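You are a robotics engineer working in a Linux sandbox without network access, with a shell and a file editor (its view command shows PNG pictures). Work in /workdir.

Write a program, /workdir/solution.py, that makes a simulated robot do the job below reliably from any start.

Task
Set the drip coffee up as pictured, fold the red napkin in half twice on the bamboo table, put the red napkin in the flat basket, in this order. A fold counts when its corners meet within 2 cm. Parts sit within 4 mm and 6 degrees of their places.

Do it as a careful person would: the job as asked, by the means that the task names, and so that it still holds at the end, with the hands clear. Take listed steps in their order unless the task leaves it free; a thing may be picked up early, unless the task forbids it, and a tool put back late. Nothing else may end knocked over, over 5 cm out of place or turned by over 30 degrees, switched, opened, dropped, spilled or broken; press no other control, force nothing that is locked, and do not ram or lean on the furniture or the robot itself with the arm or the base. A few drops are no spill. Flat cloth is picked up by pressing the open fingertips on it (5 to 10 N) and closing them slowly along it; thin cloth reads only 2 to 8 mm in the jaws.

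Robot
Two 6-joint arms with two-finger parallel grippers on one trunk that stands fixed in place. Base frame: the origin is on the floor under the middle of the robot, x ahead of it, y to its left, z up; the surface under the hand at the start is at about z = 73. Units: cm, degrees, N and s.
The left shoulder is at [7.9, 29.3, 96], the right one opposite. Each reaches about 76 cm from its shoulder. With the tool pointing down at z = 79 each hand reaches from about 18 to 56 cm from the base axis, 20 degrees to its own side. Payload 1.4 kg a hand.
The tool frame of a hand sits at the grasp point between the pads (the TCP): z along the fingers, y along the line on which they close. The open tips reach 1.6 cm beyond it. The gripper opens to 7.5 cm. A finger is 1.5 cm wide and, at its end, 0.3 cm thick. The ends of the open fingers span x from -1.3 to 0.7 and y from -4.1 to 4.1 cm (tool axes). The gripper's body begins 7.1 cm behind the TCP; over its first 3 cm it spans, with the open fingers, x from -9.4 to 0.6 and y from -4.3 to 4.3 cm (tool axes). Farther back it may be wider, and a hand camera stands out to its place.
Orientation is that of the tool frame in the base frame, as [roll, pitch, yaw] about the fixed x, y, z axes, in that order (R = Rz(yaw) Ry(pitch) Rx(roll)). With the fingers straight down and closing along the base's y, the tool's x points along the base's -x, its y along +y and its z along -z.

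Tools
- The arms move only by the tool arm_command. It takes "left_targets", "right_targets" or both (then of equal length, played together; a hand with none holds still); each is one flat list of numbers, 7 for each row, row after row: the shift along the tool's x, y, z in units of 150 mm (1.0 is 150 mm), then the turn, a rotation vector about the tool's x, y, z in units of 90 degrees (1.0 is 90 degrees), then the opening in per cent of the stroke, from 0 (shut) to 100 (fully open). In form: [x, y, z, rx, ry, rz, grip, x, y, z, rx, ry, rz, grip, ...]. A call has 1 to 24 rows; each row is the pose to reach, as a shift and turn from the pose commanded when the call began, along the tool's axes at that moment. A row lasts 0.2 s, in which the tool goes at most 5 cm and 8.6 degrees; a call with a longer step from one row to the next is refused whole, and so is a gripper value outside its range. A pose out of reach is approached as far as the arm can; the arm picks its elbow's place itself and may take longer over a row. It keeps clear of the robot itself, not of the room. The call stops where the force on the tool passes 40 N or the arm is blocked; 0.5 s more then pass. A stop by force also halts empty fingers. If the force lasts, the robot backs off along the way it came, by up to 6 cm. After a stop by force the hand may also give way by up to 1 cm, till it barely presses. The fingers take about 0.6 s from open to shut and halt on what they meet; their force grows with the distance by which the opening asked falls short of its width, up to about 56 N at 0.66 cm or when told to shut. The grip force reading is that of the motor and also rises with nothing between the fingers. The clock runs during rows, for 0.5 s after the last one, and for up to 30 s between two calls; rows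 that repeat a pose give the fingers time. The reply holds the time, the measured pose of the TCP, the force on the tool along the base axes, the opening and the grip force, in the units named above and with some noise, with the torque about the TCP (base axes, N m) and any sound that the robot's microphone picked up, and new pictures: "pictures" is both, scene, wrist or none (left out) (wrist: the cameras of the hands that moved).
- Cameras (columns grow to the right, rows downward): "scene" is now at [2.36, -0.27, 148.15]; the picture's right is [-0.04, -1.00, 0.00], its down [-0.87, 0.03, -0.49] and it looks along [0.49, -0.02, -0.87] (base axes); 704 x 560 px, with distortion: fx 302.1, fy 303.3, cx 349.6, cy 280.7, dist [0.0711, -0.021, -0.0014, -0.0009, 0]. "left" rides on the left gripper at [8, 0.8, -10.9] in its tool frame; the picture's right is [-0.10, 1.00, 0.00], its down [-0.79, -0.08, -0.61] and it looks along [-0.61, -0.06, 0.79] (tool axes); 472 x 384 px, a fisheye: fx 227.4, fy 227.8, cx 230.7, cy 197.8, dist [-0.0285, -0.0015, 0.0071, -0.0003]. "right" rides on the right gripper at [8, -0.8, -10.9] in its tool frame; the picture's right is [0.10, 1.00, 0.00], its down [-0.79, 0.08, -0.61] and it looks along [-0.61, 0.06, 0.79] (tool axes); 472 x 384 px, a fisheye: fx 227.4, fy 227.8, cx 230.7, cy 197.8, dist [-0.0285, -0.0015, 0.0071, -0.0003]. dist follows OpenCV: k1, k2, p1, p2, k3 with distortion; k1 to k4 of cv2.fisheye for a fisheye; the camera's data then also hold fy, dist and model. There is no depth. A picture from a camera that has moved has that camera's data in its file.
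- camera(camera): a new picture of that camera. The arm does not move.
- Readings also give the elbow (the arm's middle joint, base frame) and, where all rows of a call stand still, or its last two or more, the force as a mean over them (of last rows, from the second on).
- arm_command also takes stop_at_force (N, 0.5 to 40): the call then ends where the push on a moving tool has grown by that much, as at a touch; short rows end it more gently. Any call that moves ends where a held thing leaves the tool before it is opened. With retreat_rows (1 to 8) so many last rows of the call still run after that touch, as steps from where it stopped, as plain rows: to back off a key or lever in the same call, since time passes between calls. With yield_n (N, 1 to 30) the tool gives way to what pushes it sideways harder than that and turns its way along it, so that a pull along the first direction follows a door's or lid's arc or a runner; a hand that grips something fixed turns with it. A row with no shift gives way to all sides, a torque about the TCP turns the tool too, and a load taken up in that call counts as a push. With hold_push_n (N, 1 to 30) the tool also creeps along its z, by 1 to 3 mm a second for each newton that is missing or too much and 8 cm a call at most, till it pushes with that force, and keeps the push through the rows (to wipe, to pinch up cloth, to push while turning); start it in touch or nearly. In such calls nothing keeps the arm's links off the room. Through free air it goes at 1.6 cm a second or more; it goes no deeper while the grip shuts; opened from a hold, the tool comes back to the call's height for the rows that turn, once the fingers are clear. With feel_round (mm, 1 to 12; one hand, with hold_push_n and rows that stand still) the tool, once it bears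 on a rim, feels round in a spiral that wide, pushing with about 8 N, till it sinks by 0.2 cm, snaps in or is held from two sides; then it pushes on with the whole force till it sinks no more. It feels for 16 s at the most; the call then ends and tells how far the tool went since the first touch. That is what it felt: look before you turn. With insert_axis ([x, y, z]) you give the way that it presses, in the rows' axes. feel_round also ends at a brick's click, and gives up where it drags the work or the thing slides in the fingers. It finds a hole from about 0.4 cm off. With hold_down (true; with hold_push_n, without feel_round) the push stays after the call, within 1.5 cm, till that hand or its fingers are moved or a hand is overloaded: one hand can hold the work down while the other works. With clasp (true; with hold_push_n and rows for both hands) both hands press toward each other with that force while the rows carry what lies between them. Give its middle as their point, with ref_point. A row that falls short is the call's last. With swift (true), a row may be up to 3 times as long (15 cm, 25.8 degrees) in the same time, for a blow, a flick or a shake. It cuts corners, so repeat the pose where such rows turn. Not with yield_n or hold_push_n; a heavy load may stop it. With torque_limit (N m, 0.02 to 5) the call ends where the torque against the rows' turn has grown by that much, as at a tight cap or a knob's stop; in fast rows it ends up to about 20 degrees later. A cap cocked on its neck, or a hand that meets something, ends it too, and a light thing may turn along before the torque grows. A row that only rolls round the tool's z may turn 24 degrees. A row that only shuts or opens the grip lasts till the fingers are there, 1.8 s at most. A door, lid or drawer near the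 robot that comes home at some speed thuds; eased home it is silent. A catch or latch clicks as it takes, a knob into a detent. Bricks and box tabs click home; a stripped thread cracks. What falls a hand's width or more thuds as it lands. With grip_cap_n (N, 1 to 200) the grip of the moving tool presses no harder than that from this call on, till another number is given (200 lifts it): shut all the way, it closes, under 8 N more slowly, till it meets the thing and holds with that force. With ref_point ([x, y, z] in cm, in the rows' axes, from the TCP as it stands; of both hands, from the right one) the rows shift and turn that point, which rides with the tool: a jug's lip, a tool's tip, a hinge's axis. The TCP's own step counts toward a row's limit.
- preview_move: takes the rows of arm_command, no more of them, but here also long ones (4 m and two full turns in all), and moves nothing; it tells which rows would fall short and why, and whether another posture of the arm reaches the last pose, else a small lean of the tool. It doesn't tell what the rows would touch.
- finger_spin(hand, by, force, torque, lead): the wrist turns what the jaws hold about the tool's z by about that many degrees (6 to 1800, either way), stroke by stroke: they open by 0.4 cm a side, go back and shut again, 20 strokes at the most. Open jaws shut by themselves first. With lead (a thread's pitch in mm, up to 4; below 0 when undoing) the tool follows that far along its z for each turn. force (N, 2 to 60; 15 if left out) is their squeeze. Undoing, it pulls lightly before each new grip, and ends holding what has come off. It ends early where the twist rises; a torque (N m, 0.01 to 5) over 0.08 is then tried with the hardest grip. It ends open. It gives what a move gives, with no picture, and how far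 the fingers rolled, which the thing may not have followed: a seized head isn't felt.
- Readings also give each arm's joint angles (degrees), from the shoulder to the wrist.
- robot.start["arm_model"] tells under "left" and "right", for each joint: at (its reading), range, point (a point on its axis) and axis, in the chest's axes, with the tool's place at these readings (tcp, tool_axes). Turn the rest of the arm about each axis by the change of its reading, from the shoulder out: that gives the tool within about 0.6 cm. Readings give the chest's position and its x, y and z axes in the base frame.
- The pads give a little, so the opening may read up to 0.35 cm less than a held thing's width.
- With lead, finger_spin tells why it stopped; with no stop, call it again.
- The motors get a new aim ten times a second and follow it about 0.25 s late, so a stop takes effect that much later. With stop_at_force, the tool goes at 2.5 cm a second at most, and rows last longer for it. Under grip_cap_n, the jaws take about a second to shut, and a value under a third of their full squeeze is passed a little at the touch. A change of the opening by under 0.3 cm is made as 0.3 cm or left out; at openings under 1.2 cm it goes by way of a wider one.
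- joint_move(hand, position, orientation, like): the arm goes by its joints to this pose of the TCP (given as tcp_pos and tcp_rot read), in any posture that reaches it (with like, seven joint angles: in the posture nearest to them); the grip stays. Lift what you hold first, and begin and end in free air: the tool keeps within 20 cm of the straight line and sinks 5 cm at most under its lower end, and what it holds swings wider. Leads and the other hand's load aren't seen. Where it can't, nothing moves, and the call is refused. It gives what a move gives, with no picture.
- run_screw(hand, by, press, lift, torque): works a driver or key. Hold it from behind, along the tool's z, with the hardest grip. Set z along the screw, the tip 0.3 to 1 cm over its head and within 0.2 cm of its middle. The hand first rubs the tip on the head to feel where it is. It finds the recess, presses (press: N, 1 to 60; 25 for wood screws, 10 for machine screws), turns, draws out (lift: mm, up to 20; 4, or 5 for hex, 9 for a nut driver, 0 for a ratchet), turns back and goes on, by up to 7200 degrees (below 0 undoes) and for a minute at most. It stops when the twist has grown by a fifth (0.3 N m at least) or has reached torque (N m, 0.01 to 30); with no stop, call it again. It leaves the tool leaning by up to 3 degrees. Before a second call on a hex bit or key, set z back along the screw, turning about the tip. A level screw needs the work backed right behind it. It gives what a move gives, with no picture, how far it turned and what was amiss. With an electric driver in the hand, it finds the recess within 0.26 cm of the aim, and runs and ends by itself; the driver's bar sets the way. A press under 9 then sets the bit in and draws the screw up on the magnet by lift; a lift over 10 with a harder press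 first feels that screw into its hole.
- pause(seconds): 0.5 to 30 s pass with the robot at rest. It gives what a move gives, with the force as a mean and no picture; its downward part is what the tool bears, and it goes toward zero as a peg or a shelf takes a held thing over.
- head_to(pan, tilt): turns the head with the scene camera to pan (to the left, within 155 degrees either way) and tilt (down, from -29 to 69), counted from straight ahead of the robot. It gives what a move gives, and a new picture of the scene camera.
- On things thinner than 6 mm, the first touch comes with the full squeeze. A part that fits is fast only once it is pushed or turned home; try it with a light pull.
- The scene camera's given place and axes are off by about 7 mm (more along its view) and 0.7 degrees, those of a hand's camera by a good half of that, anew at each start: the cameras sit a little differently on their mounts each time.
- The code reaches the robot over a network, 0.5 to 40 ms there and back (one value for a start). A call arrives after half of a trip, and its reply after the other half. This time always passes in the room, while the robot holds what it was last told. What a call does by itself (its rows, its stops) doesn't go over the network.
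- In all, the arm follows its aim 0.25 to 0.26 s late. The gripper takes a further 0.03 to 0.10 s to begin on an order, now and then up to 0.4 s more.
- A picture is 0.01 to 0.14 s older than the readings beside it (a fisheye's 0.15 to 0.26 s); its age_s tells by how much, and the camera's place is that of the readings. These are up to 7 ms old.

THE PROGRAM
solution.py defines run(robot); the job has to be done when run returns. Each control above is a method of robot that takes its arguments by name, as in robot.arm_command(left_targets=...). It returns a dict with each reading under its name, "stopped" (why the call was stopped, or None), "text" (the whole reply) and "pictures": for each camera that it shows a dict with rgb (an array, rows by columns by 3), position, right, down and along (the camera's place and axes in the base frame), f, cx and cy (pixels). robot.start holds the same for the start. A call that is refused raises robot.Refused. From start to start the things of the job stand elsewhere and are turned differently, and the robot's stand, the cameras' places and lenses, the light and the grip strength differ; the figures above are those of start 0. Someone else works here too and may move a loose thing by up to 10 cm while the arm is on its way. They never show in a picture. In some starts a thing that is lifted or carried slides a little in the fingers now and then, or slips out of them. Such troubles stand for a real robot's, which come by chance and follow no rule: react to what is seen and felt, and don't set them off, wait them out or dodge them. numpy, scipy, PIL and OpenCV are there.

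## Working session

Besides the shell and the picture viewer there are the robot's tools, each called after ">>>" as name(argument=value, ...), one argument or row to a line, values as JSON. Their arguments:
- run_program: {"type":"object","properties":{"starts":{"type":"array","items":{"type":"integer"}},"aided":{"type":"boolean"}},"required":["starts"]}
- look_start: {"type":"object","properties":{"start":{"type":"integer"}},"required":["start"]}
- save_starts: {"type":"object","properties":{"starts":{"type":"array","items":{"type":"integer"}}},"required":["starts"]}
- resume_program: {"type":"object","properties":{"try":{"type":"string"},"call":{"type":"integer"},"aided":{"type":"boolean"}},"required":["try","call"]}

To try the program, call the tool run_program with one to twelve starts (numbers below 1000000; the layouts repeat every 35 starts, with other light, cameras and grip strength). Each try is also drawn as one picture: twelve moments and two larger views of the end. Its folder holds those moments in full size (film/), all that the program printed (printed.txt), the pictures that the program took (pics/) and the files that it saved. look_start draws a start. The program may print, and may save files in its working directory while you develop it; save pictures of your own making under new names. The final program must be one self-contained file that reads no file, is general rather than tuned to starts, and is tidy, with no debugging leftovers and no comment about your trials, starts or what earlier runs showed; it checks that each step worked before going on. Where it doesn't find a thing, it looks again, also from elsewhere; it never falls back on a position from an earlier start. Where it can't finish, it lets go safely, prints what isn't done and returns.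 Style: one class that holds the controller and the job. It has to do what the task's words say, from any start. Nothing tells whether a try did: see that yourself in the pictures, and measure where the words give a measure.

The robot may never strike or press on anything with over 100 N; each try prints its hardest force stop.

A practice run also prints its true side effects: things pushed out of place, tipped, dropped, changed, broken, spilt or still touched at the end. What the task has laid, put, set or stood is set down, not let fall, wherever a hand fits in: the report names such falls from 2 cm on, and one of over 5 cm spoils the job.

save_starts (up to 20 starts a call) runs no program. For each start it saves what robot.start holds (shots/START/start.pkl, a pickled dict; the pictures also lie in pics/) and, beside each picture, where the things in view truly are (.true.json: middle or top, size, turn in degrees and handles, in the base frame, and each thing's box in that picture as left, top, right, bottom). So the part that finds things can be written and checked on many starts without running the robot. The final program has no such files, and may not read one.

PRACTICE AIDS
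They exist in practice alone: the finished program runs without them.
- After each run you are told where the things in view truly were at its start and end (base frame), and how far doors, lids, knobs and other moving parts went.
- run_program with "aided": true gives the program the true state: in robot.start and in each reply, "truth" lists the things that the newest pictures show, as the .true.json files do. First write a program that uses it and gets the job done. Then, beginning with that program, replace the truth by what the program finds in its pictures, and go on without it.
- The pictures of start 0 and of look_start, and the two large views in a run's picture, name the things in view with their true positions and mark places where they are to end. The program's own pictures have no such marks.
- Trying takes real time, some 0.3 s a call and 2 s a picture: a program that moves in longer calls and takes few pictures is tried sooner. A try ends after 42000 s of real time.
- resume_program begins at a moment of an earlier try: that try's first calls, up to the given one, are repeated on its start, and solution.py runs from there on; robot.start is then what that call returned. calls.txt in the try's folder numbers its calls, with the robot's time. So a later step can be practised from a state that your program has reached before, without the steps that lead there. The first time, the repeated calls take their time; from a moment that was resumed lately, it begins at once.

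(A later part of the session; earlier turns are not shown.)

```bash
cd /workdir; cp -r src tmp/src_v24; cat src/10_geom.py src/20_shapes.py src/30_vision.py
```

```text
"""Sets up the drip coffee, folds the red napkin twice and lays it in the flat basket.

The arms' readings are off by degrees, so one Kalman filter holds the errors of the arms and the
cameras together with the poses of the things. Each picture updates it by fitting the things' edges.
Units are cm and degrees; a pose is a 4 x 4 matrix.
"""
import contextlib
import itertools

import cv2
import numpy as np
from numpy.linalg import norm
from scipy.optimize import least_squares

TABLE = 73.0
SIDE = {'left': -1, 'right': 1}
JOINT_LOW = np.array([-148, -88, 14, -88, 2, -118])
JOINT_HIGH = np.array([173, 118, 175, 88, 178, 118])
STROKE = 7.5
TIP = 1.6


# ---------------------------------------------------------------- poses and the arm's kinematics

def turn(axis, angle):
    c, s = np.cos(np.radians(angle)), np.sin(np.radians(angle))
    i, j = (axis + 1) % 3, (axis + 2) % 3
    pose = np.eye(4)
    pose[i, i], pose[i, j], pose[j, i], pose[j, j] = c, -s, s, c
    return pose


def shift(x=0.0, y=0.0, z=0.0):
    pose = np.eye(4)
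    pose[:3, 3] = x, y, z
    return pose


def invert(pose):
    back = np.eye(4)
    back[:3, :3] = pose[:3, :3].T
    back[:3, 3] = -pose[:3, 3] @ pose[:3, :3]
    return back


def carry(pose, points):
    return np.asarray(points) @ pose[:3, :3].T + pose[:3, 3]


def twist(vector):
    """The pose for a shift and a rotation vector."""
    pose = shift(*vector[:3])
    pose[:3, :3] = cv2.Rodrigues(np.radians(np.asarray(vector[3:], float)))[0]
    return pose


def untwist(pose):
    axis = np.array([pose[2, 1] - pose[1, 2], pose[0, 2] - pose[2, 0], pose[1, 0] - pose[0, 1]]) / 2
    sine = max(norm(axis), 1e-12)
    angle = np.degrees(np.arctan2(sine, (np.trace(pose) - 2) / 2))
    return np.concatenate([pose[:3, 3], axis * angle / sine])


def blend(start, end, share):
    return start @ twist(untwist(invert(start) @ end) * share)


def heading(vector):
    return np.degrees(np.arctan2(vector[1], vector[0]))


def tool_pose(point, yaw, lean=0.0):
    """Fingers down, then leaning so that they point toward the heading yaw."""
    return shift(*point) @ turn(2, yaw) @ turn(1, 180 - lean)


FLANGE_TO_TOOL = shift(16.63, 0, -4.4) @ turn(1, 90)


def links(hand, q):
    """The poses of the arm's six joints and of the tool."""
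    s = SIDE[hand]
    steps = [shift(6, -30 * s, 96) @ turn(2, s * q[0]), shift(2) @ turn(1, q[1]),
             shift(z=26.4) @ turn(1, q[2] - 90), shift(24.5, 0, 6) @ turn(1, q[3]),
             shift(7.4) @ turn(2, s * (90 - q[4])), turn(0, s * q[5]), FLANGE_TO_TOOL]
    return list(itertools.accumulate(steps, np.matmul))


def joints(hand, pose):
    """The joint angles for a tool pose; out of reach, the elbow is straight."""
    s = SIDE[hand]
    wrist = shift(-6, 30 * s, -96) @ pose @ invert(FLANGE_TO_TOOL)
    swing = heading(wrist[:2, 3])
    wrist = turn(2, -swing) @ wrist
    yaw, pitch = np.degrees(np.arcsin(np.clip(wrist[1, 0], -1, 1))), heading([wrist[0, 0], -wrist[2, 0]])
    roll = heading((turn(2, -yaw) @ turn(1, -pitch) @ wrist)[1:3, 1])
    out, _, up = wrist[:3, 3] - [2, 0, 0] - 7.4 * turn(1, pitch)[:3, 0]
    upper, fore = 26.4, np.hypot(24.5, 6)
    bend = np.arccos(np.clip((out ** 2 + up ** 2 - upper ** 2 - fore ** 2) / (2 * upper * fore), -1, 1))
    shoulder = heading([up, out]) - heading([upper + fore * np.cos(bend), fore * np.sin(bend)])
    elbow = np.degrees(bend) + heading([24.5, 6])
    return np.array([s * swing, shoulder, elbow, pitch - shoulder - elbow + 90, 90 - s * yaw, s * roll])


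# The robot keeps balls of these radii round its wrist, gripper, fingers and camera clear of itself.
GUARD = np.array([6.5, 8.5, 8.8, 7, 4.4])
# An arm's shape as balls: the link that each rides on, its place there and its radius.
ARM_BALLS = np.array([[1, 0, 0, 22, 6.5], [2, 2, 0, 5, 7.5], [2, 11, 0, 6, 5.5], [2, 19, 0, 6, 5.3], [3, 1, 0, 0.5, 5.2],
                      [4, 0, 0, 6, 4.3], [4, 0, 0, 0, 4], [6, -4.4, 0, -15, 3.8], [6, -2, 0, -1.5, 2.2],
                      *([6, x, y, -7.5, 2.8] for x in (-2, -7) for y in (-3.5, 0, 3.5)),
                      [6, 9, 0, -12.4, 2.4], [6, 4, 0, -13, 1.5]])


def room_between(poses):
    """How far the two arms keep apart."""
    on, places, radii = ARM_BALLS[:, 0].astype(int), ARM_BALLS[:, 1:4], ARM_BALLS[:, 4]
    chains = (np.array(links(hand, joints(hand, poses[hand])))[on, :3] for hand in SIDE)
    left, right = (np.einsum('nij,nj->ni', chain[..., :3], places) + chain[..., 3] for chain in chains)
    return (norm(left[:, None] - right, axis=2) - radii[:, None] - radii).min()


def body_room(hand, q):
    """How far the wrist and the hand keep from the robot's own cross beam and shoulder post."""
    chain = links(hand, q)
    points = np.vstack([chain[3][:3, 3], chain[4][:3, 3], carry(chain[6], [[-4.4, 0, -9], [-2, 0, -3], [7, 0, -11]])])
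    beam = norm(np.maximum(abs(points - [0, 0, 83.2]) - [15, 42.5, 0.45], 0), axis=1)
    post = np.hypot(norm(points[:, :2] - [6, -30 * SIDE[hand]], axis=1) - 4, np.maximum(abs(points[:, 2] - 92) - 7, 0))
    return (np.minimum(beam, post) - GUARD).min()


def leeway(hand, pose):
    """Degrees to the nearest joint limit; the last of the elbow's stretch and the robot's body count as limits."""
    q = joints(hand, pose)
    return min((q - JOINT_LOW).min(), (JOINT_HIGH - q).min(), (q[2] - 26) / 2, 2 * body_room(hand, q) - 2)


def joint_loads(hand, q):
    """The torques (N m) of the arm's own weight."""
    chain = links(hand, q)
    spots = [link[:3, 3] for link in chain]
    masses = [(1, 1.5, (spots[1] + spots[2]) / 2), (2, 1.0, (spots[2] + spots[3]) / 2),
              (3, 0.5, (spots[3] + spots[4]) / 2), (5, 0.9, carry(chain[6], [-3, 0, -9]))]
    s = SIDE[hand]
    loads = []
    for i, (axis, sign) in enumerate([(2, s), (1, 1), (1, 1), (1, 1), (2, -s), (0, s)]):
        lever = sum(kg * (middle - spots[i]) for link, kg, middle in masses if link >= i)
        loads.append(sign * chain[i][:3, axis] @ np.cross(lever, [0, 0, -0.0981]))
    return np.array(loads)


def derive(function, x, used, step=0.01):
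    """A function's value and its Jacobian, which is worked out in the used columns only."""
    value = function(x)
    slope = np.zeros((len(value), len(x)))
    for i in used:
        moved = x.copy()
        moved[i] += step
        slope[:, i] = (function(moved) - value) / step
    return value, slope


# ---------------------------------------------------------------- what the things look like

# How an edge shows: its kind, the weights of brightness, blueness and redness, and its half width.
STEP, RIDGE, CONTRAST, LEANING = range(4)
DARK = (STEP, 1.0, 0, 0, 0.06)
STEEL = (LEANING, 0.5, -1.6, 0.6, 0.08)
GLASS = (STEP, 0, -2.5, 2.5, 0.1)
GLASS_RIM = (RIDGE, 0.3, 1.5, -1.5, 0.25)
GREEN = (LEANING, 0.5, -0.5, 3.0, 0.14)
GREEN_RIM = (RIDGE, 0.3, 0, -2.5, 0.28)
WHITE_RIM = (RIDGE, 0.8, 0.4, 0, 0.25)
SKYLINE = (CONTRAST, 0.8, 0.5, 0.5, 0.08)
GROOVE = (RIDGE, -2.5, 0, 0, 0.3)
WICKER = (STEP, 1.3, 0, 0, 0.15)
ANY = (CONTRAST, 0.8, 1.0, 1.0, 0.08)
PINK = (STEP, 0, -1.5, -1.05, 0.15)
# The slopes of the line of sight between which an edge shows, where they aren't the usual ones.
SLOPES = {GREEN_RIM: (0.2, 1), SKYLINE: (-0.05, 0.2)}

# The rings on the server, as x, y and inner radius in its own frame.
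SEATS = {'tumbler': (-3.69, 0.0, 2.55), 'pot': (4.81, 3.6, 2.0), 'tea': (4.81, -3.6, 1.63)}
BOARD, RING_TOP, RING_WALL = 1.2, 1.9, 0.44

# Level edges: look, the half that shows (1 near, -1 far, 0 both), radius, height, and, where they
# aren't zero, the middle and half the straight lengths. Each thing's origin is under its middle.
RINGS = {
    'server': [(DARK, 1, 2.03, 0.0, 0, 0, 6.43, 4.69), (DARK, -1, 2.05, 1.03, 0, 0, 6.4, 4.73)]
    + [(GROOVE, 1, r + RING_WALL, 1.44, x, y) for x, y, r in SEATS.values()]
    + [(GROOVE, -1, r, 1.54, x, y) for x, y, r in SEATS.values()],
    'basket': [(WICKER, 1, 1.7, 0.16, 0, 0, 8.23, 8.23), (WICKER, -1, 1.45, 2.15, 0, 0, 8.3, 8.3)],
    'phin': [(DARK, 0, 2.44, 6.05), (STEEL, 0, 3.68, 0.81)],
    'tea': [(WHITE_RIM, 0, 2.24, 4.13), (ANY, 1, 1.64, 0.05)],
    'pot': [(GREEN_RIM, 0, 1.94, 4.48), (SKYLINE, -1, 2.0, 4.6), (GREEN, 1, 1.8, -0.05)],
    'lid': [(STEEL, 0, 2.9, 0.73), (DARK, -1, 0.74, 2.91), (DARK, 1, 0.74, 1.65)],
    'press': [(STEEL, 0, 2.29, 0.27)],
    'tumbler': [(GLASS_RIM, 0, 2.64, 7.7), (GLASS, 0, 2.17, 0.73), (GLASS, 1, 2.46, 0.07)],
}
# Side walls: look, then radius and height at the bottom and at the top.
WALLS = {
    'phin': [(ANY, 2.72, 1.4, 2.72, 5.2)],
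    'tea': [(ANY, 2.08, 2.2, 2.32, 3.7)],
    'pot': [(GREEN, 1.89, 0.5, 2.02, 4.0)],
    'lid': [(DARK, 0.74, 1.7, 0.74, 2.9)],
    'press': [(ANY, 0.61, 2.8, 0.61, 3.9)],
    'tumbler': [(GLASS, 2.52, 1.0, 2.78, 7.3)],
}
# The open napkin's corners, counter-clockwise from the near left, and how far the hem after each bows out.
CORNERS = np.array([[-15.44, 15.12, 0.15], [-14.91, -15.12, 0.15], [15.45, -15.12, 0.15], [14.9, 15.12, 0.15]])
BOWS = [[-0.39, -0.83, -1.17, -1.25, -1.12, -1.0, -0.96, -1.0, -0.94, -0.69, -0.31],
        [-0.11, -0.21, -0.12, 0.11, 0.39, 0.61, 0.63, 0.46, 0.2, 0.1, 0.02],
        [-0.03, -0.07, -0.04, 0.2, 0.57, 0.75, 0.7, 0.42, 0.15, 0.06, 0.06],
        [-0.36, -0.68, -0.84, -0.82, -0.64, -0.54, -0.47, -0.5, -0.55, -0.44, -0.24]]
# Rings of known colour: radius, height, brightness, and blueness and redness beyond the table's.
COLOURS = {
    'server': [(2.0, 1.0, 0.4, -0.05, 0.15), (5.5, 1.0, 0.4, -0.03, 0.13)],
    'basket': [(3.0, 0.4, 0.72, -0.05, 0.02), (6.0, 0.4, 0.72, -0.05, 0.02)],
    'phin': [(0.7, 6.0, 0.19, 0.29, -0.06), (1.6, 6.0, 0.19, 0.29, -0.06)],
    'tea': [(0.9, 3.3, 0.73, -0.3, -0.03), (1.4, 3.3, 0.73, -0.22, -0.03)],
    'pot': [(0.8, 3.8, 1.13, 0.23, -0.12), (1.94, 4.4, 0.92, 0.19, -0.14)],
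    'lid': [(0.1, 2.5, 0.25, 0.34, -0.13), (2.1, 0.9, 0.7, 0.32, -0.12)],
    'press': [(0.1, 2.0, 0.68, 0.3, -0.11), (1.5, 0.3, 0.7, 0.33, -0.13)],
    'tumbler': [(1.2, 0.8, 0.87, 0.11, -0.07), (1.5, 3.5, 0.9, 0.11, -0.08)],
}
# The room that each part takes, as cylinders: radius, bottom and top.
BODIES = {
    'tumbler': [(2.8, 0, 7.8)],
    'phin': [(2.7, 0, 6.1), (3.7, 0.5, 0.8)],
    'press': [(2.25, 0, 0.2), (0.25, 0, 2.7), (0.6, 2.7, 4.0)],
    'lid': [(2.9, 0, 0.7), (1.8, 0, 1.2), (0.7, 0, 3.1)],
    'pot': [(2.08, 0, 4.6)],
    'tea': [(1.55, 0, 1.5), (2.05, 1.5, 3.0), (2.33, 3.0, 4.2)],
}
HEIGHTS = {name: max(top for _, _, top in body) for name, body in BODIES.items()}
# A finger's outer edge on the camera's side and its inner edge on the far side, from the pad outward.
FINGER_BACK = np.array([[0.49, 0.33, 1.27], [0.5, 0.5, 0.37], [0.51, 0.64, -0.63], [0.52, 0.91, -1.63],
                        [0.54, 1.34, -2.63], [0.55, 1.74, -3.63], [0.56, 2.15, -4.63]])
FINGER_FACE = np.array([[-0.46, -0.02, 1.37], [-1.59, 0.02, 0.47], [-2.68, 0.08, -0.73], [-3.66, 0.14, -1.93],
                        [-4.7, 0.2, -3.13]])


# ---------------------------------------------------------------- finding edges in a picture

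def project(picture, points):
    """The pixels of points given in the camera's frame."""
    x, y, z = np.moveaxis(points, -1, 0)
    k = picture['dist']
    if picture['model'] == 'fisheye':
        r = np.hypot(x, y) + 1e-9
        angle = np.arctan2(r, z)
        a = np.minimum(angle, 1.3) ** 2
        scale = angle * (1 + a * (k[0] + a * (k[1] + a * (k[2] + a * k[3])))) / r
        u, v = x * scale, y * scale
    else:
        x, y = x / np.maximum(z, 1), y / np.maximum(z, 1)
        a = np.minimum(x * x + y * y, 3)
        scale = 1 + a * (k[0] + a * (k[1] + a * k[4]))
        u = x * scale + 2 * k[2] * x * y + k[3] * (a + 2 * x * x)
        v = y * scale + 2 * k[3] * x * y + k[2] * (a + 2 * y * y)
    return np.stack([u * picture['f'] + picture['cx'], v * picture['fy'] + picture['cy']], -1)


def camera_pose(picture):
    u, _, vt = np.linalg.svd(np.array([picture['right'], picture['down'], picture['along']], float).T)
    pose = shift(*picture['position'])
    pose[:3, :3] = u @ vt
    return pose


def colour_planes(rgb):
    """Brightness, blueness and redness, all free of the exposure. Overexposed wood is restored from its blue."""
    smooth = cv2.GaussianBlur(np.asarray(rgb, np.float32), (0, 0), 0.8)
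    burnt = np.clip((smooth[..., :2] - 240) / 10, 0, 1) * np.clip((232 - smooth[..., 2:]) / 12, 0, 1)
    smooth[..., :2] += burnt * np.maximum(smooth[..., 2:] * [1.47, 1.34] - smooth[..., :2], 0)
    grey = smooth.mean(2)
    red, green, blue = np.moveaxis(np.log(smooth + 12), 2, 0)
    light = max(float(np.percentile(grey, 85)), 60.0)
    return np.dstack([grey / light, blue - (red + green) / 2, red - green])


def sample(image, pixels):
    pixels = np.asarray(pixels, np.float32)
    rows = pixels.reshape(-1, pixels.shape[-2], 2)
    parts = [cv2.remap(image, rows[i:i + 30000], None, cv2.INTER_LINEAR) for i in range(0, len(rows), 30000)]
    return np.concatenate(parts).reshape(pixels.shape[:-1] + image.shape[2:])


def edge_rows(points, along, outward, look):
    """Edge points, one a row: place, tangent, outward direction and look."""
    parts = [np.broadcast_to(part, (len(points), np.shape(part)[-1])) for part in (points, along, outward, look)]
    return np.hstack(parts)


def ring_edges(eye, look, half, radius, height, x=0, y=0, long=0, wide=0):
    count = int(np.clip(14 * radius, 10, 36)) // 4 * 4 if long == 0 else 12
    angles = (np.arange(count) + 0.5) * 2 * np.pi / count
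    outward = np.column_stack([np.cos(angles), np.sin(angles), np.zeros(count)])
    points = radius * outward + np.sign(outward) * [long, wide, 0]
    if long:
        run = np.linspace(-1, 1, 13)
        for side in np.array([[1, 0, 0], [0, 1, 0], [-1, 0, 0], [0, -1, 0]]):
            straight = (side + np.outer(run, side[[1, 0, 2]])) * [long, wide, 0] + radius * side
            points, outward = np.vstack([points, straight]), np.vstack([outward, np.tile(side, (len(run), 1))])
    points = points + [x, y, height]
    sight = (eye - points) / norm(eye - points, axis=1)[:, None]
    facing = (sight * outward).sum(1)
    lowest, highest = SLOPES.get(look, (0.12, 1))
    shows = (facing * half >= 0.25 * (look in (GROOVE, SKYLINE))) & (sight[:, 2] > lowest) & (sight[:, 2] <= highest)
    return edge_rows(points, np.cross([0, 0, 1], outward), outward, look)[shows]


def wall_edges(eye, look, r0, z0, r1, z1):
    slope = (r1 - r0) / (z1 - z0)
    cosine = (r0 + slope * (eye[2] - z0)) / max(norm(eye[:2]), 1e-6)
    if cosine > 0.6:
        return np.zeros((0, 14))
    share = np.linspace(0, 1, int(2 * (z1 - z0)) + 1)[:, None]
    rows = []
    for side in (1, -1):
        outward = turn(2, heading(eye) + side * np.degrees(np.arccos(max(cosine, -1))))[:3, 0]
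        bottom, top = r0 * outward + [0, 0, z0], r1 * outward + [0, 0, z1]
        rows.append(edge_rows(bottom + share * (top - bottom), (top - bottom) / (z1 - z0), outward, look))
    return np.vstack(rows)


def hem_edges():
    rows = []
    for start, end, bows in zip(CORNERS, np.roll(CORNERS, -1, 0), BOWS):
        outward = np.cross(end - start, [0, 0, 1]) / norm(end - start)
        line = np.linspace(start, end, len(bows) + 2) + np.outer([0, *bows, 0], outward)
        rows.append(edge_rows((line[:-1] + line[1:]) / 2, np.diff(line, axis=0), outward, PINK))
    return np.vstack(rows)


def thing_edges(name, eye):
    """The edges of a thing that face an eye, all in the thing's frame."""
    if name == 'napkin':
        return hem_edges()
    return np.vstack([ring_edges(eye, *ring) for ring in RINGS[name]]
                     + [wall_edges(eye, *wall) for wall in WALLS.get(name, [])])


def finger_edges(gap):
    rows = []
    for side, (line, outward) in itertools.product((1, -1), ((FINGER_BACK, 1), (FINGER_FACE, -1))):
        line = (line + [0, gap / 2, 0]) * [1, side, 1]
        steps = np.diff(line, axis=0)
        for share in (0.25, 0.75):
            rows.append(edge_rows(line[:-1] + share * steps, steps, [0, side * outward, 0], DARK))
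    return np.vstack(rows)


def behind(points, eye, radius, bottom, top):
    """Whether an upright cylinder at the origin hides the points from the eye."""
    ray = eye - points
    rise = np.where(abs(ray[:, 2]) < 1e-6, 1e-6, ray[:, 2])
    first, last = np.sort([(bottom - points[:, 2]) / rise, (top - points[:, 2]) / rise], axis=0)
    first, last = np.maximum(first, 0), np.minimum(last, 1)
    nearest = np.clip(-(points[:, :2] * ray[:, :2]).sum(1) / ((ray[:, :2] ** 2).sum(1) + 1e-9), first, last)
    return (last > first) & (norm(points[:, :2] + nearest[:, None] * ray[:, :2], axis=1) < radius)


def unhidden_edges(name, poses, eye):
    """The edges of a thing that no part hides from the eye. The tumbler hides nothing of itself."""
    edges = thing_edges(name, carry(invert(poses[name]), eye))
    if name in SEATS and 'server' in poses:
        points = carry(invert(poses['server']) @ poses[name], edges[:, :3])
        edges = edges[(points[:, 2] > RING_TOP + 0.1) | (norm(points[:, :2] - SEATS[name][:2], axis=1) > 3.2)]
    for other in BODIES.keys() & poses.keys() - {'tumbler'}.intersection([name]):
        there = invert(poses[other])
        points, grow = carry(there @ poses[name], edges[:, :3]), (-0.2 if other == name else 0.25)
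        hidden = [behind(points, carry(there, eye), r + grow, z0 - grow, z1 + grow) for r, z0, z1 in BODIES[other]
                  if z1 - z0 + 2 * grow > 0]
        edges = edges[~np.any(hidden + [np.zeros(len(edges), bool)], axis=0)]
    return edges


def hand_mask(picture, tool, gap):
    """Ones where a hand camera sees past its own hand; tool is the hand's pose in the camera's frame."""
    mask = np.zeros(picture['planes'].shape[:2], np.uint8)
    cv2.circle(mask, (round(picture['cx']), round(picture['cy'])), 228, 1, -1)
    finger = np.vstack([[[0.5, 0, TIP], [0.5, 0.3, TIP]], FINGER_BACK, [[0.6, 2.6, -5.7], [-8, 0.3, -6]],
                        FINGER_FACE[::-1]]) + [0, gap / 2, 0]
    palm = [[0.6, y, -5.3] for y in range(-6, 7)] + [[4, 7, -9], [6, 3, -11], [6, -3, -11], [4, -7, -9]]
    for outline in (finger, finger * [1, -1, 1], palm):
        cv2.fillPoly(mask, [np.round(project(picture, carry(tool, outline))).astype(np.int32)], 0)
    mask[round(picture['cy']) + 75:] = 0
    return cv2.erode(mask, np.ones((7, 7), np.uint8)).astype(np.float32)


def in_picture(picture, pose, edges):
    """The edges' pixels, their outward normals in the picture and their half widths in pixels."""
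    points = carry(pose, edges[:, :3])
    pixels = project(picture, points)
    along, outward = (project(picture, points + 0.02 * edges[:, i:i + 3] @ pose[:3, :3].T) - pixels for i in (3, 6))
    normals = along[:, ::-1] * [1, -1] / (norm(along, axis=1)[:, None] + 1e-12)
    normals *= np.where((normals * outward).sum(1) < 0, -1, 1)[:, None]
    least = np.where(edges[:, 9] == RIDGE, 1.8, 1.1)
    return pixels, normals, np.maximum(edges[:, 13] * picture['f'] / norm(points, axis=1), least)


def strength(picture, edges, pixels, reach):
    """How much the picture looks like the edges at these pixels, when read at reach to both sides."""
    kind, weights = edges[:, 9], edges[:, 10:13].astype(np.float32)
    inner, middle, outer = (sample(picture['planes'], pixels + k * reach) * weights for k in (-1, 0, 1))
    step, ridge = (outer - inner).sum(-1), (2 * middle - inner - outer).sum(-1)
    contrast = norm(outer - inner, axis=-1) - 0.04
    return np.choose(kind.astype(int), [step, ridge, contrast, np.maximum(step, 0.6 * contrast)])


def match(picture, pose, edges, offsets, blur=1.0):
    """How well the edges match, from 0 to 1, for each of many offsets in the camera's frame."""
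    _, normals, widths = in_picture(picture, pose, edges)
    pixels = project(picture, (carry(pose, edges[:, :3]) + offsets[:, None]).astype(np.float32))
    value = strength(picture, edges, pixels, normals * np.maximum(widths, blur)[:, None])
    return (np.clip(value / 0.3, -0.5, 1) * sample(picture['clear'], pixels)).mean(1)


def best_offset(picture, pose, edges, spread):
    """The offset of the best match among those that the pose's covariance allows."""
    middle = carry(pose, edges[:, :3].mean(0))
    lever = np.hstack([pose[:3, :3], pose[:3, :3] @ np.cross(edges[:, :3].mean(0), np.eye(3)) * np.pi / 180])
    spread = lever @ spread @ lever.T + 0.05 ** 2 * np.eye(3)
    optics = derive(lambda point: project(picture, point), middle, range(3))[1]
    flat = optics @ spread @ optics.T
    variances, axes = np.linalg.eigh(flat)
    limits = np.minimum(3.5 * np.sqrt(variances) + 1, 70)
    grid = np.array(list(itertools.product(*(np.arange(-(k // 1.3), k // 1.3 + 1) * 1.3 for k in limits))))
    offsets = grid @ (spread @ optics.T @ np.linalg.solve(flat, axes)).T
    score = match(picture, pose, edges, offsets, 1.5) - 0.008 * (grid ** 2 / (variances + 1)).sum(1)
    return offsets[np.argmax(score)]


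def nearest_edges(picture, pose, edges, span):
    """For each edge point: where the picture shows it, its normal and whether it was found."""
    pixels, normals, widths = in_picture(picture, pose, edges)
    steps = np.arange(-span, span + 0.01, 0.5)
    value = strength(picture, edges, pixels + steps[:, None, None] * normals, normals * widths[:, None])
    best = np.clip(np.argmax(value * np.exp(-0.5 * (steps[:, None] / span) ** 2), 0), 1, len(steps) - 2)
    before, peak, after = (value[best + k, np.arange(len(edges))] for k in (-1, 0, 1))
    offset = 0.5 * (before - after) / np.minimum(before - 2 * peak + after, -1e-6)
    found = (peak > 0.07) & (abs(offset) < 1.5) & (sample(picture['clear'], pixels) > 0.9)
    return pixels + (steps[best] + 0.5 * np.clip(offset, -1.5, 1.5))[:, None] * normals, normals, found


def fit_edges(picture, pose, spread, edges_at):
    """Fits a thing's pose in the camera's frame, from a guess with covariance spread.

    Returns the pose, the share of its edges that were found, and the picture's evidence as a
    matrix and a vector whose difference for a twist of that pose is a standard normal error.
    """
    guess = pose
    pose = shift(*best_offset(picture, pose, edges_at(pose), spread)) @ pose
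    for span in (5, 4, 3, 2, 2):
        edges = edges_at(pose)
        if len(edges) < 6:
            return pose, 0.0, None
        pixels, normals, found = nearest_edges(picture, pose, edges, span)
        zoom = picture['f'] / norm(carry(pose, edges[:, :3]), axis=1)
        noise = np.hypot(0.25, np.clip(0.3 * edges[:, 13], 0.025, 0.04) * zoom)
        for _ in range(2):
            miss, slope = derive(
                lambda v: ((project(picture, carry(pose @ twist(v), edges[:, :3])) - pixels) * normals).sum(1),
                np.zeros(6), range(6))
            weight = found / (1 + (miss / (noise * span * 0.6)) ** 2) / noise / np.sqrt(max(found.sum() / 14, 1))
            matrix, vector = slope * weight[:, None], -miss * weight
            back = untwist(invert(pose) @ guess)
            gain = np.linalg.solve(np.eye(6) + spread @ matrix.T @ matrix, spread @ matrix.T)
            step = back + gain @ (vector - matrix @ back)
            pose, vector, miss = pose @ twist(step), vector - matrix @ step, miss + slope @ step
    basis, matrix = np.linalg.qr(matrix)
    return pose, np.mean(found & (abs(miss) < 2.5 * noise)), (matrix, basis.T @ vector)
```

```bash
cd /workdir; cat src/35_search.py src/40_plan.py
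```

```text
def table_tint(picture):
    planes = picture['planes'][picture['clear'] > 0]
    wood = planes[(planes[:, 0] > 0.8) & (planes[:, 1] < -0.15) & (planes[:, 1] > -0.5)]
    return np.median(wood, axis=0) * [0, 1, 1] if len(wood) > 500 else np.array([0, -0.33, 0.12])


def likeness(picture, pose, name, offsets):
    """How well a thing's colours match, from 0 to 1, for each of many offsets in the camera's frame."""
    angles = np.arange(6) * np.pi / 3
    spots = np.array([[r * np.cos(a), r * np.sin(a), *rest] for r, *rest in COLOURS[name] for a in angles])
    seen = sample(picture['planes'], project(picture, carry(pose, spots[:, :3]) + offsets[:, None]))
    miss = (seen - picture['tint'] - spots[:, 3:]) / [0.17, 0.13 if name == 'tea' else 0.06, 0.04]
    return np.exp(-(miss ** 2).sum(-1) / 4).mean(1)


def search_table(picture, camera, name):
    """Likely poses of a thing that stands anywhere on the table, the best match first."""
    step = 0.4 if name in BODIES else 0.8
    yaws = {'server': range(0, 180, 9), 'basket': range(0, 90, 9)}.get(name, [0])
    tile = np.array(list(itertools.product(np.arange(-6, 6, step), np.arange(-6, 6, step), [0])))
    seen, finds = invert(camera), []
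    for x, y in itertools.product(range(24, 80, 12), range(-60, 42, 12)):
        colour = likeness(picture, seen @ shift(x, y, TABLE), name, tile @ seen[:3, :3].T)
        grid, colour = tile[colour > 0.2], colour[colour > 0.2]
        for yaw in yaws if len(grid) else []:
            pose = shift(x, y, TABLE) @ turn(2, yaw)
            edges = unhidden_edges(name, {name: pose}, camera[:3, 3])
            edges = edges if name in BODIES else edges[edges[:, 9] == STEP]
            score = colour * match(picture, seen @ pose, edges, grid @ seen[:3, :3].T, 3.5 * step)
            for _ in range(2):
                best = np.argmax(score)
                finds.append((score[best], shift(*grid[best]) @ pose))
                score[norm(grid - grid[best], axis=1) < 3] = -1
    poses = []
    for score, pose in sorted(finds, key=lambda find: -find[0])[:200]:
        if score > 0.05 and all(norm(pose[:3, 3] - other[:3, 3]) > 2.5 for other in poses):
            poses.append(pose)
    return poses[:4] + [pose @ turn(2, 180) for pose in poses[:4] if name == 'server']


def find_on_table(picture, camera, name):
    """The search's poses, fitted and scored, the best first."""
    def edges_at(pose):
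        return unhidden_edges(name, {name: camera @ pose}, camera[:3, 3])

    finds, none = [], np.zeros((1, 3))
    for pose in search_table(picture, camera, name):
        pose = fit_edges(picture, invert(camera) @ pose, np.diag([0.4, 0.4, 0.05, 0.3, 0.3, 4]) ** 2, edges_at)[0]
        score = match(picture, pose, edges_at(pose), none) * likeness(picture, pose, name, none)
        finds.append((score[0], camera @ pose))
    return sorted(finds, key=lambda find: -find[0])


# The spots of the table at which pictures are read for cloth and for the table's edge.
PITCH = 0.2
GRID = np.dstack(np.meshgrid(np.arange(12, 85, PITCH), np.arange(-68, 58, PITCH), TABLE + 0.2, indexing='ij'))


def from_above(picture, camera):
    """The picture's planes at the grid's spots, with colours beyond the table's, and where they can be seen."""
    pixels = project(picture, carry(invert(camera), GRID))
    return sample(picture['planes'], pixels) - picture['tint'], sample(picture['clear'], pixels) > 0.9


def cloth_spots(picture, camera):
    """The spots that the largest patch of red and white check covers."""
    planes, clear = from_above(picture, camera)
    light, blue, red = np.moveaxis(planes, 2, 0)
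    pink = (blue + 0.7 * red > 0.135) & (light + 1.5 * red > 0.35) & clear
    check = cv2.blur((pink & (red > 0.08)).astype(np.float32), (11, 11)) > 0.2
    mask = pink & (cv2.dilate(check.astype(np.uint8), np.ones((13, 13), np.uint8)) > 0)
    count, labels = cv2.connectedComponents(mask.astype(np.uint8))
    return GRID[labels == 1 + np.argmax(np.bincount(labels[mask] - 1, minlength=1))] if count > 1 else GRID[:0, 0]


def cloth_corners(spots, yaw):
    """The corners of a patch, counter-clockwise from the near left as seen along yaw, and its frame."""
    (x, y), _, angle = cv2.minAreaRect(spots[:, :2].astype(np.float32))
    frame = shift(x, y, TABLE) @ turn(2, yaw + (angle - yaw + 45) % 90 - 45)
    return spots[np.argmax(carry(invert(frame), spots)[:, :2] @ np.sign(CORNERS[:, :2]).T, axis=0)], frame


def check_steps(picture, camera, frame):
    """The two steps by which the check repeats round a frame, in its axes; None where the pattern isn't clear."""
    xs, ys = np.arange(-2.5, 2.51, 0.15), np.arange(-3.5, 3.51, 0.15)
    pixels = project(picture, carry(invert(camera) @ frame, np.dstack(np.meshgrid(xs, ys, 0, indexing='ij'))))
    window = np.outer(np.hanning(len(xs)), np.hanning(len(ys))) ** 0.7
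    weights = window * (sample(picture['clear'], pixels) > 0.9)
    if weights.sum() < 0.9 * window.sum():
        return None
    red = sample(picture['planes'], pixels)[..., 2]
    red -= np.average(red, weights=weights)
    along, across, waves = np.arange(0.38, 0.66, 0.002), np.arange(-0.2, 0.2, 0.004), []
    for in_x, in_y in ((along, across), (across, along)):
        power = abs(np.exp(2j * np.pi * np.outer(in_x, xs)) @ (red * weights) @ np.exp(2j * np.pi * np.outer(ys, in_y))) ** 2
        if 2 * power.max() < 0.33 * weights.sum() * (weights * red ** 2).sum():
            return None
        i, j = np.unravel_index(power.argmax(), power.shape)
        waves.append([in_x[i], in_y[j]])
    return np.linalg.inv(waves).T


def table_edge(picture, camera, y):
    """How far ahead the table begins near y."""
    light = np.median(from_above(picture, camera)[0][:, abs(GRID[0, :, 1] - y) < 22, 0], axis=1)[:150]
    return GRID[3 + np.argmax((light[6:] - light[:-6]) * light[6:] ** 2), 0, 0]


# ---------------------------------------------------------------- room to move

# The coffee in the card's order: each part's support, its height on it, and how deep it dips in.
STACKING = {'tumbler': ('server', BOARD, 0.7), 'phin': ('tumbler', 7.25, 0.55), 'press': ('phin', 1.95, 4.15),
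            'lid': ('phin', 5.4, 0.7), 'pot': ('server', BOARD, 0.7), 'tea': ('server', BOARD, 0.7)}
# How each part is held: its width in the jaws and the height of the fingertips on it.
GRIPS = {'tumbler': (5.5, 5.2), 'phin': (5.4, 3.5), 'press': (1.2, 2.7), 'lid': (1.45, 1.8),
         'pot': (4.1, 2.3), 'tea': (4.6, 2.3)}
PAD = np.array([-0.35, 0, 0.9])
TIPS = np.array([0.2, 0, TIP])
GRIP_FORCE = 35
LEANS = range(10, 57, 4)
# Flat things as rounded boxes: corner radius, bottom, top and half the straight lengths.
SLABS = {'server': [(2.07, 0, RING_TOP, 6.4, 4.7)], 'basket': [(1.5, 0, 2.4, 8.5, 8.5)],
         'napkin': [(0.1, 0, 0.1, 15, 15)], 'card': [(0.1, 0, 31, 5, 28)], 'table': [(0.1, -30, 0, 200, 200)]}
CARD = shift(8.3) @ turn(1, 28) @ shift(5)  # it leans back, close behind the server
HAND_BALLS = np.array([[x, y, -8.2, r] for x, r in ((-0.6, 1.3), (-4.4, 1.3), (-6.4, 1.5), (-8.4, 2.0)) for y in (-3.9, -2, 0, 2, 3.9)]
                      + [[-4.4, 0, z, 3.3] for z in (-12, -17, -22)]
                      + [[8.7, 0.8, -12.2, 2.3], [8.7, -0.8, -12.2, 2.3], [5, 0, -13, 1.3], [2, 0, -13, 1.3]])
FINGER_BALLS = np.array([[0.7 - r - share * (2 - 2 * r + 0.86 * (TIP - z)), r, z, r] for share in (0, 0.5, 1)
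                         for z, r in ((1.4, 0.2), (0, 0.3), (-1.5, 0.45), (-3, 0.75), (-4.5, 1.1), (-6, 1.3))])


def opening(width):
    return min(width + 2.2, STROKE)


def seat(name, poses):
    support, height, _ = STACKING[name]
    return poses[support] @ shift(*SEATS.get(name, (0, 0))[:2], height)


def supports(name):
    return {STACKING[name][0]} | supports(STACKING[name][0]) if name in STACKING else set()


def grip_pose(name, foot, yaw, lean):
    """The tool's pose for holding a part that stands upright at foot."""
    pose = tool_pose([0, 0, 0], yaw, lean)
    axis, lowest = carry(pose, PAD), carry(pose, [0.5, 0, TIP])
    return shift(*(foot - [axis[0], axis[1], lowest[2] - GRIPS[name][1]])) @ pose


def tips_pose(spot, yaw, lean, roll=0.0):
    """The tool's pose with its fingertips at a spot; a roll tilts it sideways."""
    return shift(*spot) @ turn(2, yaw) @ turn(0, roll) @ turn(1, 180 - lean) @ shift(*-TIPS)


def distance(balls, name, pose):
    """The least distance of balls (x, y, z, radius in the last axis) from a thing."""
    points = carry(invert(pose), balls[..., :3])
    least = np.inf
    for radius, bottom, top, *straight in BODIES.get(name) or SLABS[name]:
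        out = norm(np.maximum(abs(points[..., :2]) - (straight or 0), 0), axis=-1) - radius
        up = np.maximum(points[..., 2] - top, bottom - points[..., 2])
        gap = np.hypot(np.maximum(out, 0), np.maximum(up, 0)) + np.minimum(np.maximum(out, up), 0)
        least = min(least, (gap - balls[..., 3]).min())
    return least


def clearance(tools, gap, poses, spared=(), load=None):
    """The least distance of the hand from the things, over the given tool poses.

    load is a held part's name and pose in the tool. It and the fingers' ends may touch the spared things.
    """
    fingers = np.vstack([(FINGER_BALLS + [0, gap / 2, 0, 0]) * [1, side, 1, 1] for side in (1, -1)])
    ends, body = fingers[fingers[:, 2] > -2], np.vstack([fingers[fingers[:, 2] <= -2], HAND_BALLS])
    if load:
        rim = [[r * np.cos(a), r * np.sin(a), z] for r, bottom, top in BODIES[load[0]] for z in (bottom, top)
               for a in np.arange(10) * np.pi / 5]
        ends = np.vstack([ends, np.column_stack([carry(load[1], rim), np.zeros(len(rim))])])
    balls = np.vstack([body, ends])
    balls = np.array([np.column_stack([carry(tool, balls[:, :3]), balls[:, 3]]) for tool in tools])
    return min(distance(balls[:, :len(body)] if name in spared else balls, name, pose)
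               for name, pose in poses.items() if not (load and name == load[0]))


def outward(hand, point):
    """The level direction from a shoulder to a point."""
    way = np.array([point[0] - 6, point[1] + 30 * SIDE[hand], 0])
    return way / norm(way)


def best_yaw(hand, name, foot, lean, poses, spared, rise):
    """The merit and the yaw of the best way to come down on a part's place by rise."""
    options = [(-np.inf, 0.0)]
    for swing in range(-90, 91, 10):
        yaw = heading(outward(hand, foot)) + swing
        tools = [shift(z=z) @ grip_pose(name, foot, yaw, lean) for z in (0, rise / 2, rise)]
        slack = min(leeway(hand, tools[0]), leeway(hand, tools[2]))
        if slack > 2:
            room = clearance(tools, opening(GRIPS[name][0]), poses, spared)
            merit = min(room, 1.2) * 2 + min(room, 3) * 0.3 + min(slack, 10) / 8 - abs(swing) / 150
            options.append((merit - 10 * (room < 0.4), yaw))
    return max(options)


def plan_part(name, poses, foot, leans=LEANS):
    """The best merit, hand, lean, and yaws for taking a part and setting it at foot; the merit is over 0 if it can be done."""
    others = {other: pose for other, pose in poses.items() if other != name}
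    plans = []
    for hand, lean in itertools.product(SIDE, leans):
        down, yaw_down = best_yaw(hand, name, foot, lean, others, supports(name), STACKING[name][2] + 1)
        if down > -5:
            up, yaw_up = best_yaw(hand, name, poses[name][:3, 3], lean, others, supports(name), 4)
            plans.append((min(up, down) + 0.2 * max(up, down) - abs(lean) / 50, hand, lean, yaw_up, yaw_down))
    return max(plans, default=(-np.inf, None, 0, 0, 0))


def seating_merit(poses):
    """The merit of the hardest place to come down on, when the parts are set up in their order."""
    poses, merits = dict(poses), []
    for name in STACKING:
        del poses[name]
        merits.append(max(best_yaw(hand, name, seat(name, poses)[:3, 3], lean, poses, supports(name), 2)[0]
                          for hand, lean in itertools.product(SIDE, LEANS)))
        poses[name] = seat(name, poses)
    return min(merits)


def free_spots(poses, cloth, edge):
    """Spots on the table within easy reach that keep off the things and the cloth, the roomiest first."""
    spots = np.array(list(itertools.product(np.arange(max(edge + 5, 30), 53, 2), range(-40, 10, 2), [TABLE])))
    rooms = [min(norm(cloth - spot, axis=1).min(), distance(np.append(spot, 5), 'server', poses['server']),
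                 *(distance(np.append(spot, 0), name, pose) for name, pose in poses.items() if name in RINGS)) for spot in spots]
    return [spots[i] for i in np.argsort(rooms)[::-1] if rooms[i] > 4.5]


def plan_aside(name, poses, cloth, edge):
    """A free spot for a part, and the hand, lean and yaws for bringing it there."""
    others = {other: pose for other, pose in poses.items() if other != name}
    for foot in free_spots(others, cloth, edge)[:5]:
        merit, *plan = plan_part(name, poses, foot, range(-22, 57, 8))
        if merit > 0:
            return foot, *plan
    raise RuntimeError(f'there is no room to handle the {name}')


def ring_grip(way, poses):
    """The merit, hand, width and pose in the server's frame of the best grip round a ring for sliding it along way."""
    grips = [(-np.inf,)]
    for (x, y, radius), hand, lean, swing in itertools.product(SEATS.values(), SIDE, range(16, 53, 6), range(-80, 81, 10)):
        foot, width = carry(way[0], [x, y, BOARD + 0.1]), 2 * (radius + RING_WALL)
        grip = invert(way[0]) @ tips_pose(foot, heading(outward(hand, foot)) + swing, lean)
        slack = min(leeway(hand, pose @ grip) for pose in way[::2])
        if slack > 3:
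            room = clearance([pose @ grip for pose in way], opening(width), poses, ['server'])
            grips.append((min(room, 1.2) - 0.7 - 10 * (room < 0.7) + min(slack, 10) / 20 - lean / 200, hand, width, grip))
    return max(grips, key=lambda grip: grip[0])


def plan_slide(poses, cloth, wanted):
    """A short way for the empty server to where its seating merit is over wanted, and a grip for it; or None."""
    outline = np.array([[x, y, 1] for x in np.linspace(-6.4, 6.4, 7) for y in np.linspace(-4.7, 4.7, 4)])
    others, ways = {name: pose for name, pose in poses.items() if name not in ('server', 'table')}, []
    for x, y, angle in itertools.product(range(-8, 1), range(-6, 7, 3), range(-78, 79, 13)):
        way = [shift(x * share, y * share) @ poses['server'] @ turn(2, angle * share) for share in np.linspace(0, 1, 5)]
        balls = np.array([np.column_stack([carry(pose, outline), np.full(len(outline), 2.07)]) for pose in way])
        if all(distance(balls[1:], name, pose) > min(1.0, distance(balls[0], name, pose)) for name, pose in others.items()) \
                and distance(np.column_stack([cloth, np.ones(len(cloth))]), 'server', way[-1]) > 0:
            big, pot, tea = (norm(carry(way[-1], [*ring[:2], 0])[:2] - [6, -30]) for ring in SEATS.values())
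            effort = 0.4 * np.hypot(x, y) + abs(angle) / 15 + 3 * (np.hypot(x, y) > 4.5 or abs(angle) > 30)
            ways.append((max(2 * max(pot + 1, tea - 1) - big, 64) + effort, len(ways), way))
    for _, _, way in sorted(ways)[:6]:
        if seating_merit({**poses, 'server': way[-1]}) > wanted:
            merit, *grip = ring_grip(way, poses)
            if merit > 0:
                return way, *grip
    return None


def steps_between(start, end, stride, angle):
    change = untwist(invert(start) @ end)
    return int(np.ceil(max(norm(change[:3]) / stride, norm(change[3:]) / angle, 1e-6)))


def plan_route(hand, hands, goal, gap, poses, spared=(), load=None):
    """Waypoints that rise, cross and come down, as low as the things allow; and their clearance."""
    def raised(pose, height, back):
        low, out = pose[2, 3], outward(hand, pose[:3, 3])
        pose = shift(*-back * out) @ shift(z=max(height - low, 0)) @ pose
        for _ in range(20):
            q = joints(hand, pose)
            step = (float(body_room(hand, q) < 2.5) - (q[2] < 30)) * out - [0, 0, q[3] > 85 and pose[2, 3] > low + 1]
            if not step.any():
                break
            pose = shift(*step) @ pose
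        return pose

    def apart(tools):
        return min(room_between({**hands, hand: tool}) for tool in tools)

    start = hands[hand]
    wanted = min(2.5, clearance([start, goal], gap, poses, spared, load) - 0.1)
    lowest, routes = max(start[2, 3], goal[2, 3]), []
    for height, (back, aside) in itertools.product(np.arange(lowest, max(lowest + 5, 103), 2), ((0, 0), (5, 0), (10, 0), (0, 10))):
        way = [start, raised(start, height, 0), raised(shift(y=-aside * SIDE[hand]) @ goal, height, back), goal]
        if back or aside:
            way.insert(3, raised(goal, min(height, goal[2, 3] + 4), 0))
        tools = [blend(a, b, share) for a, b in zip(way, way[1:])
                 for share in np.linspace(0, 1, steps_between(a, b, 1.5, 6) + 1)[1:]]
        over = [tool for tool in tools if min(norm((tool - end)[:2, 3]) for end in (start, goal)) > 1.5]
        room = min(clearance(tools, gap, poses, spared, load) - wanted,
                   clearance(over, gap, poses, (), load) - min(wanted, 1.5) if over else 0)
        room += min(0, min(leeway(hand, tool) for tool in tools) - 0.5)
        room += min(0, apart(tools[::2]) - min(2.5, apart([start, goal]) - 0.2))
        routes.append((room, way[1:]))
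        if room >= 0:
            break
    room, way = max(routes, key=lambda route: route[0])
    return way, room + wanted
```

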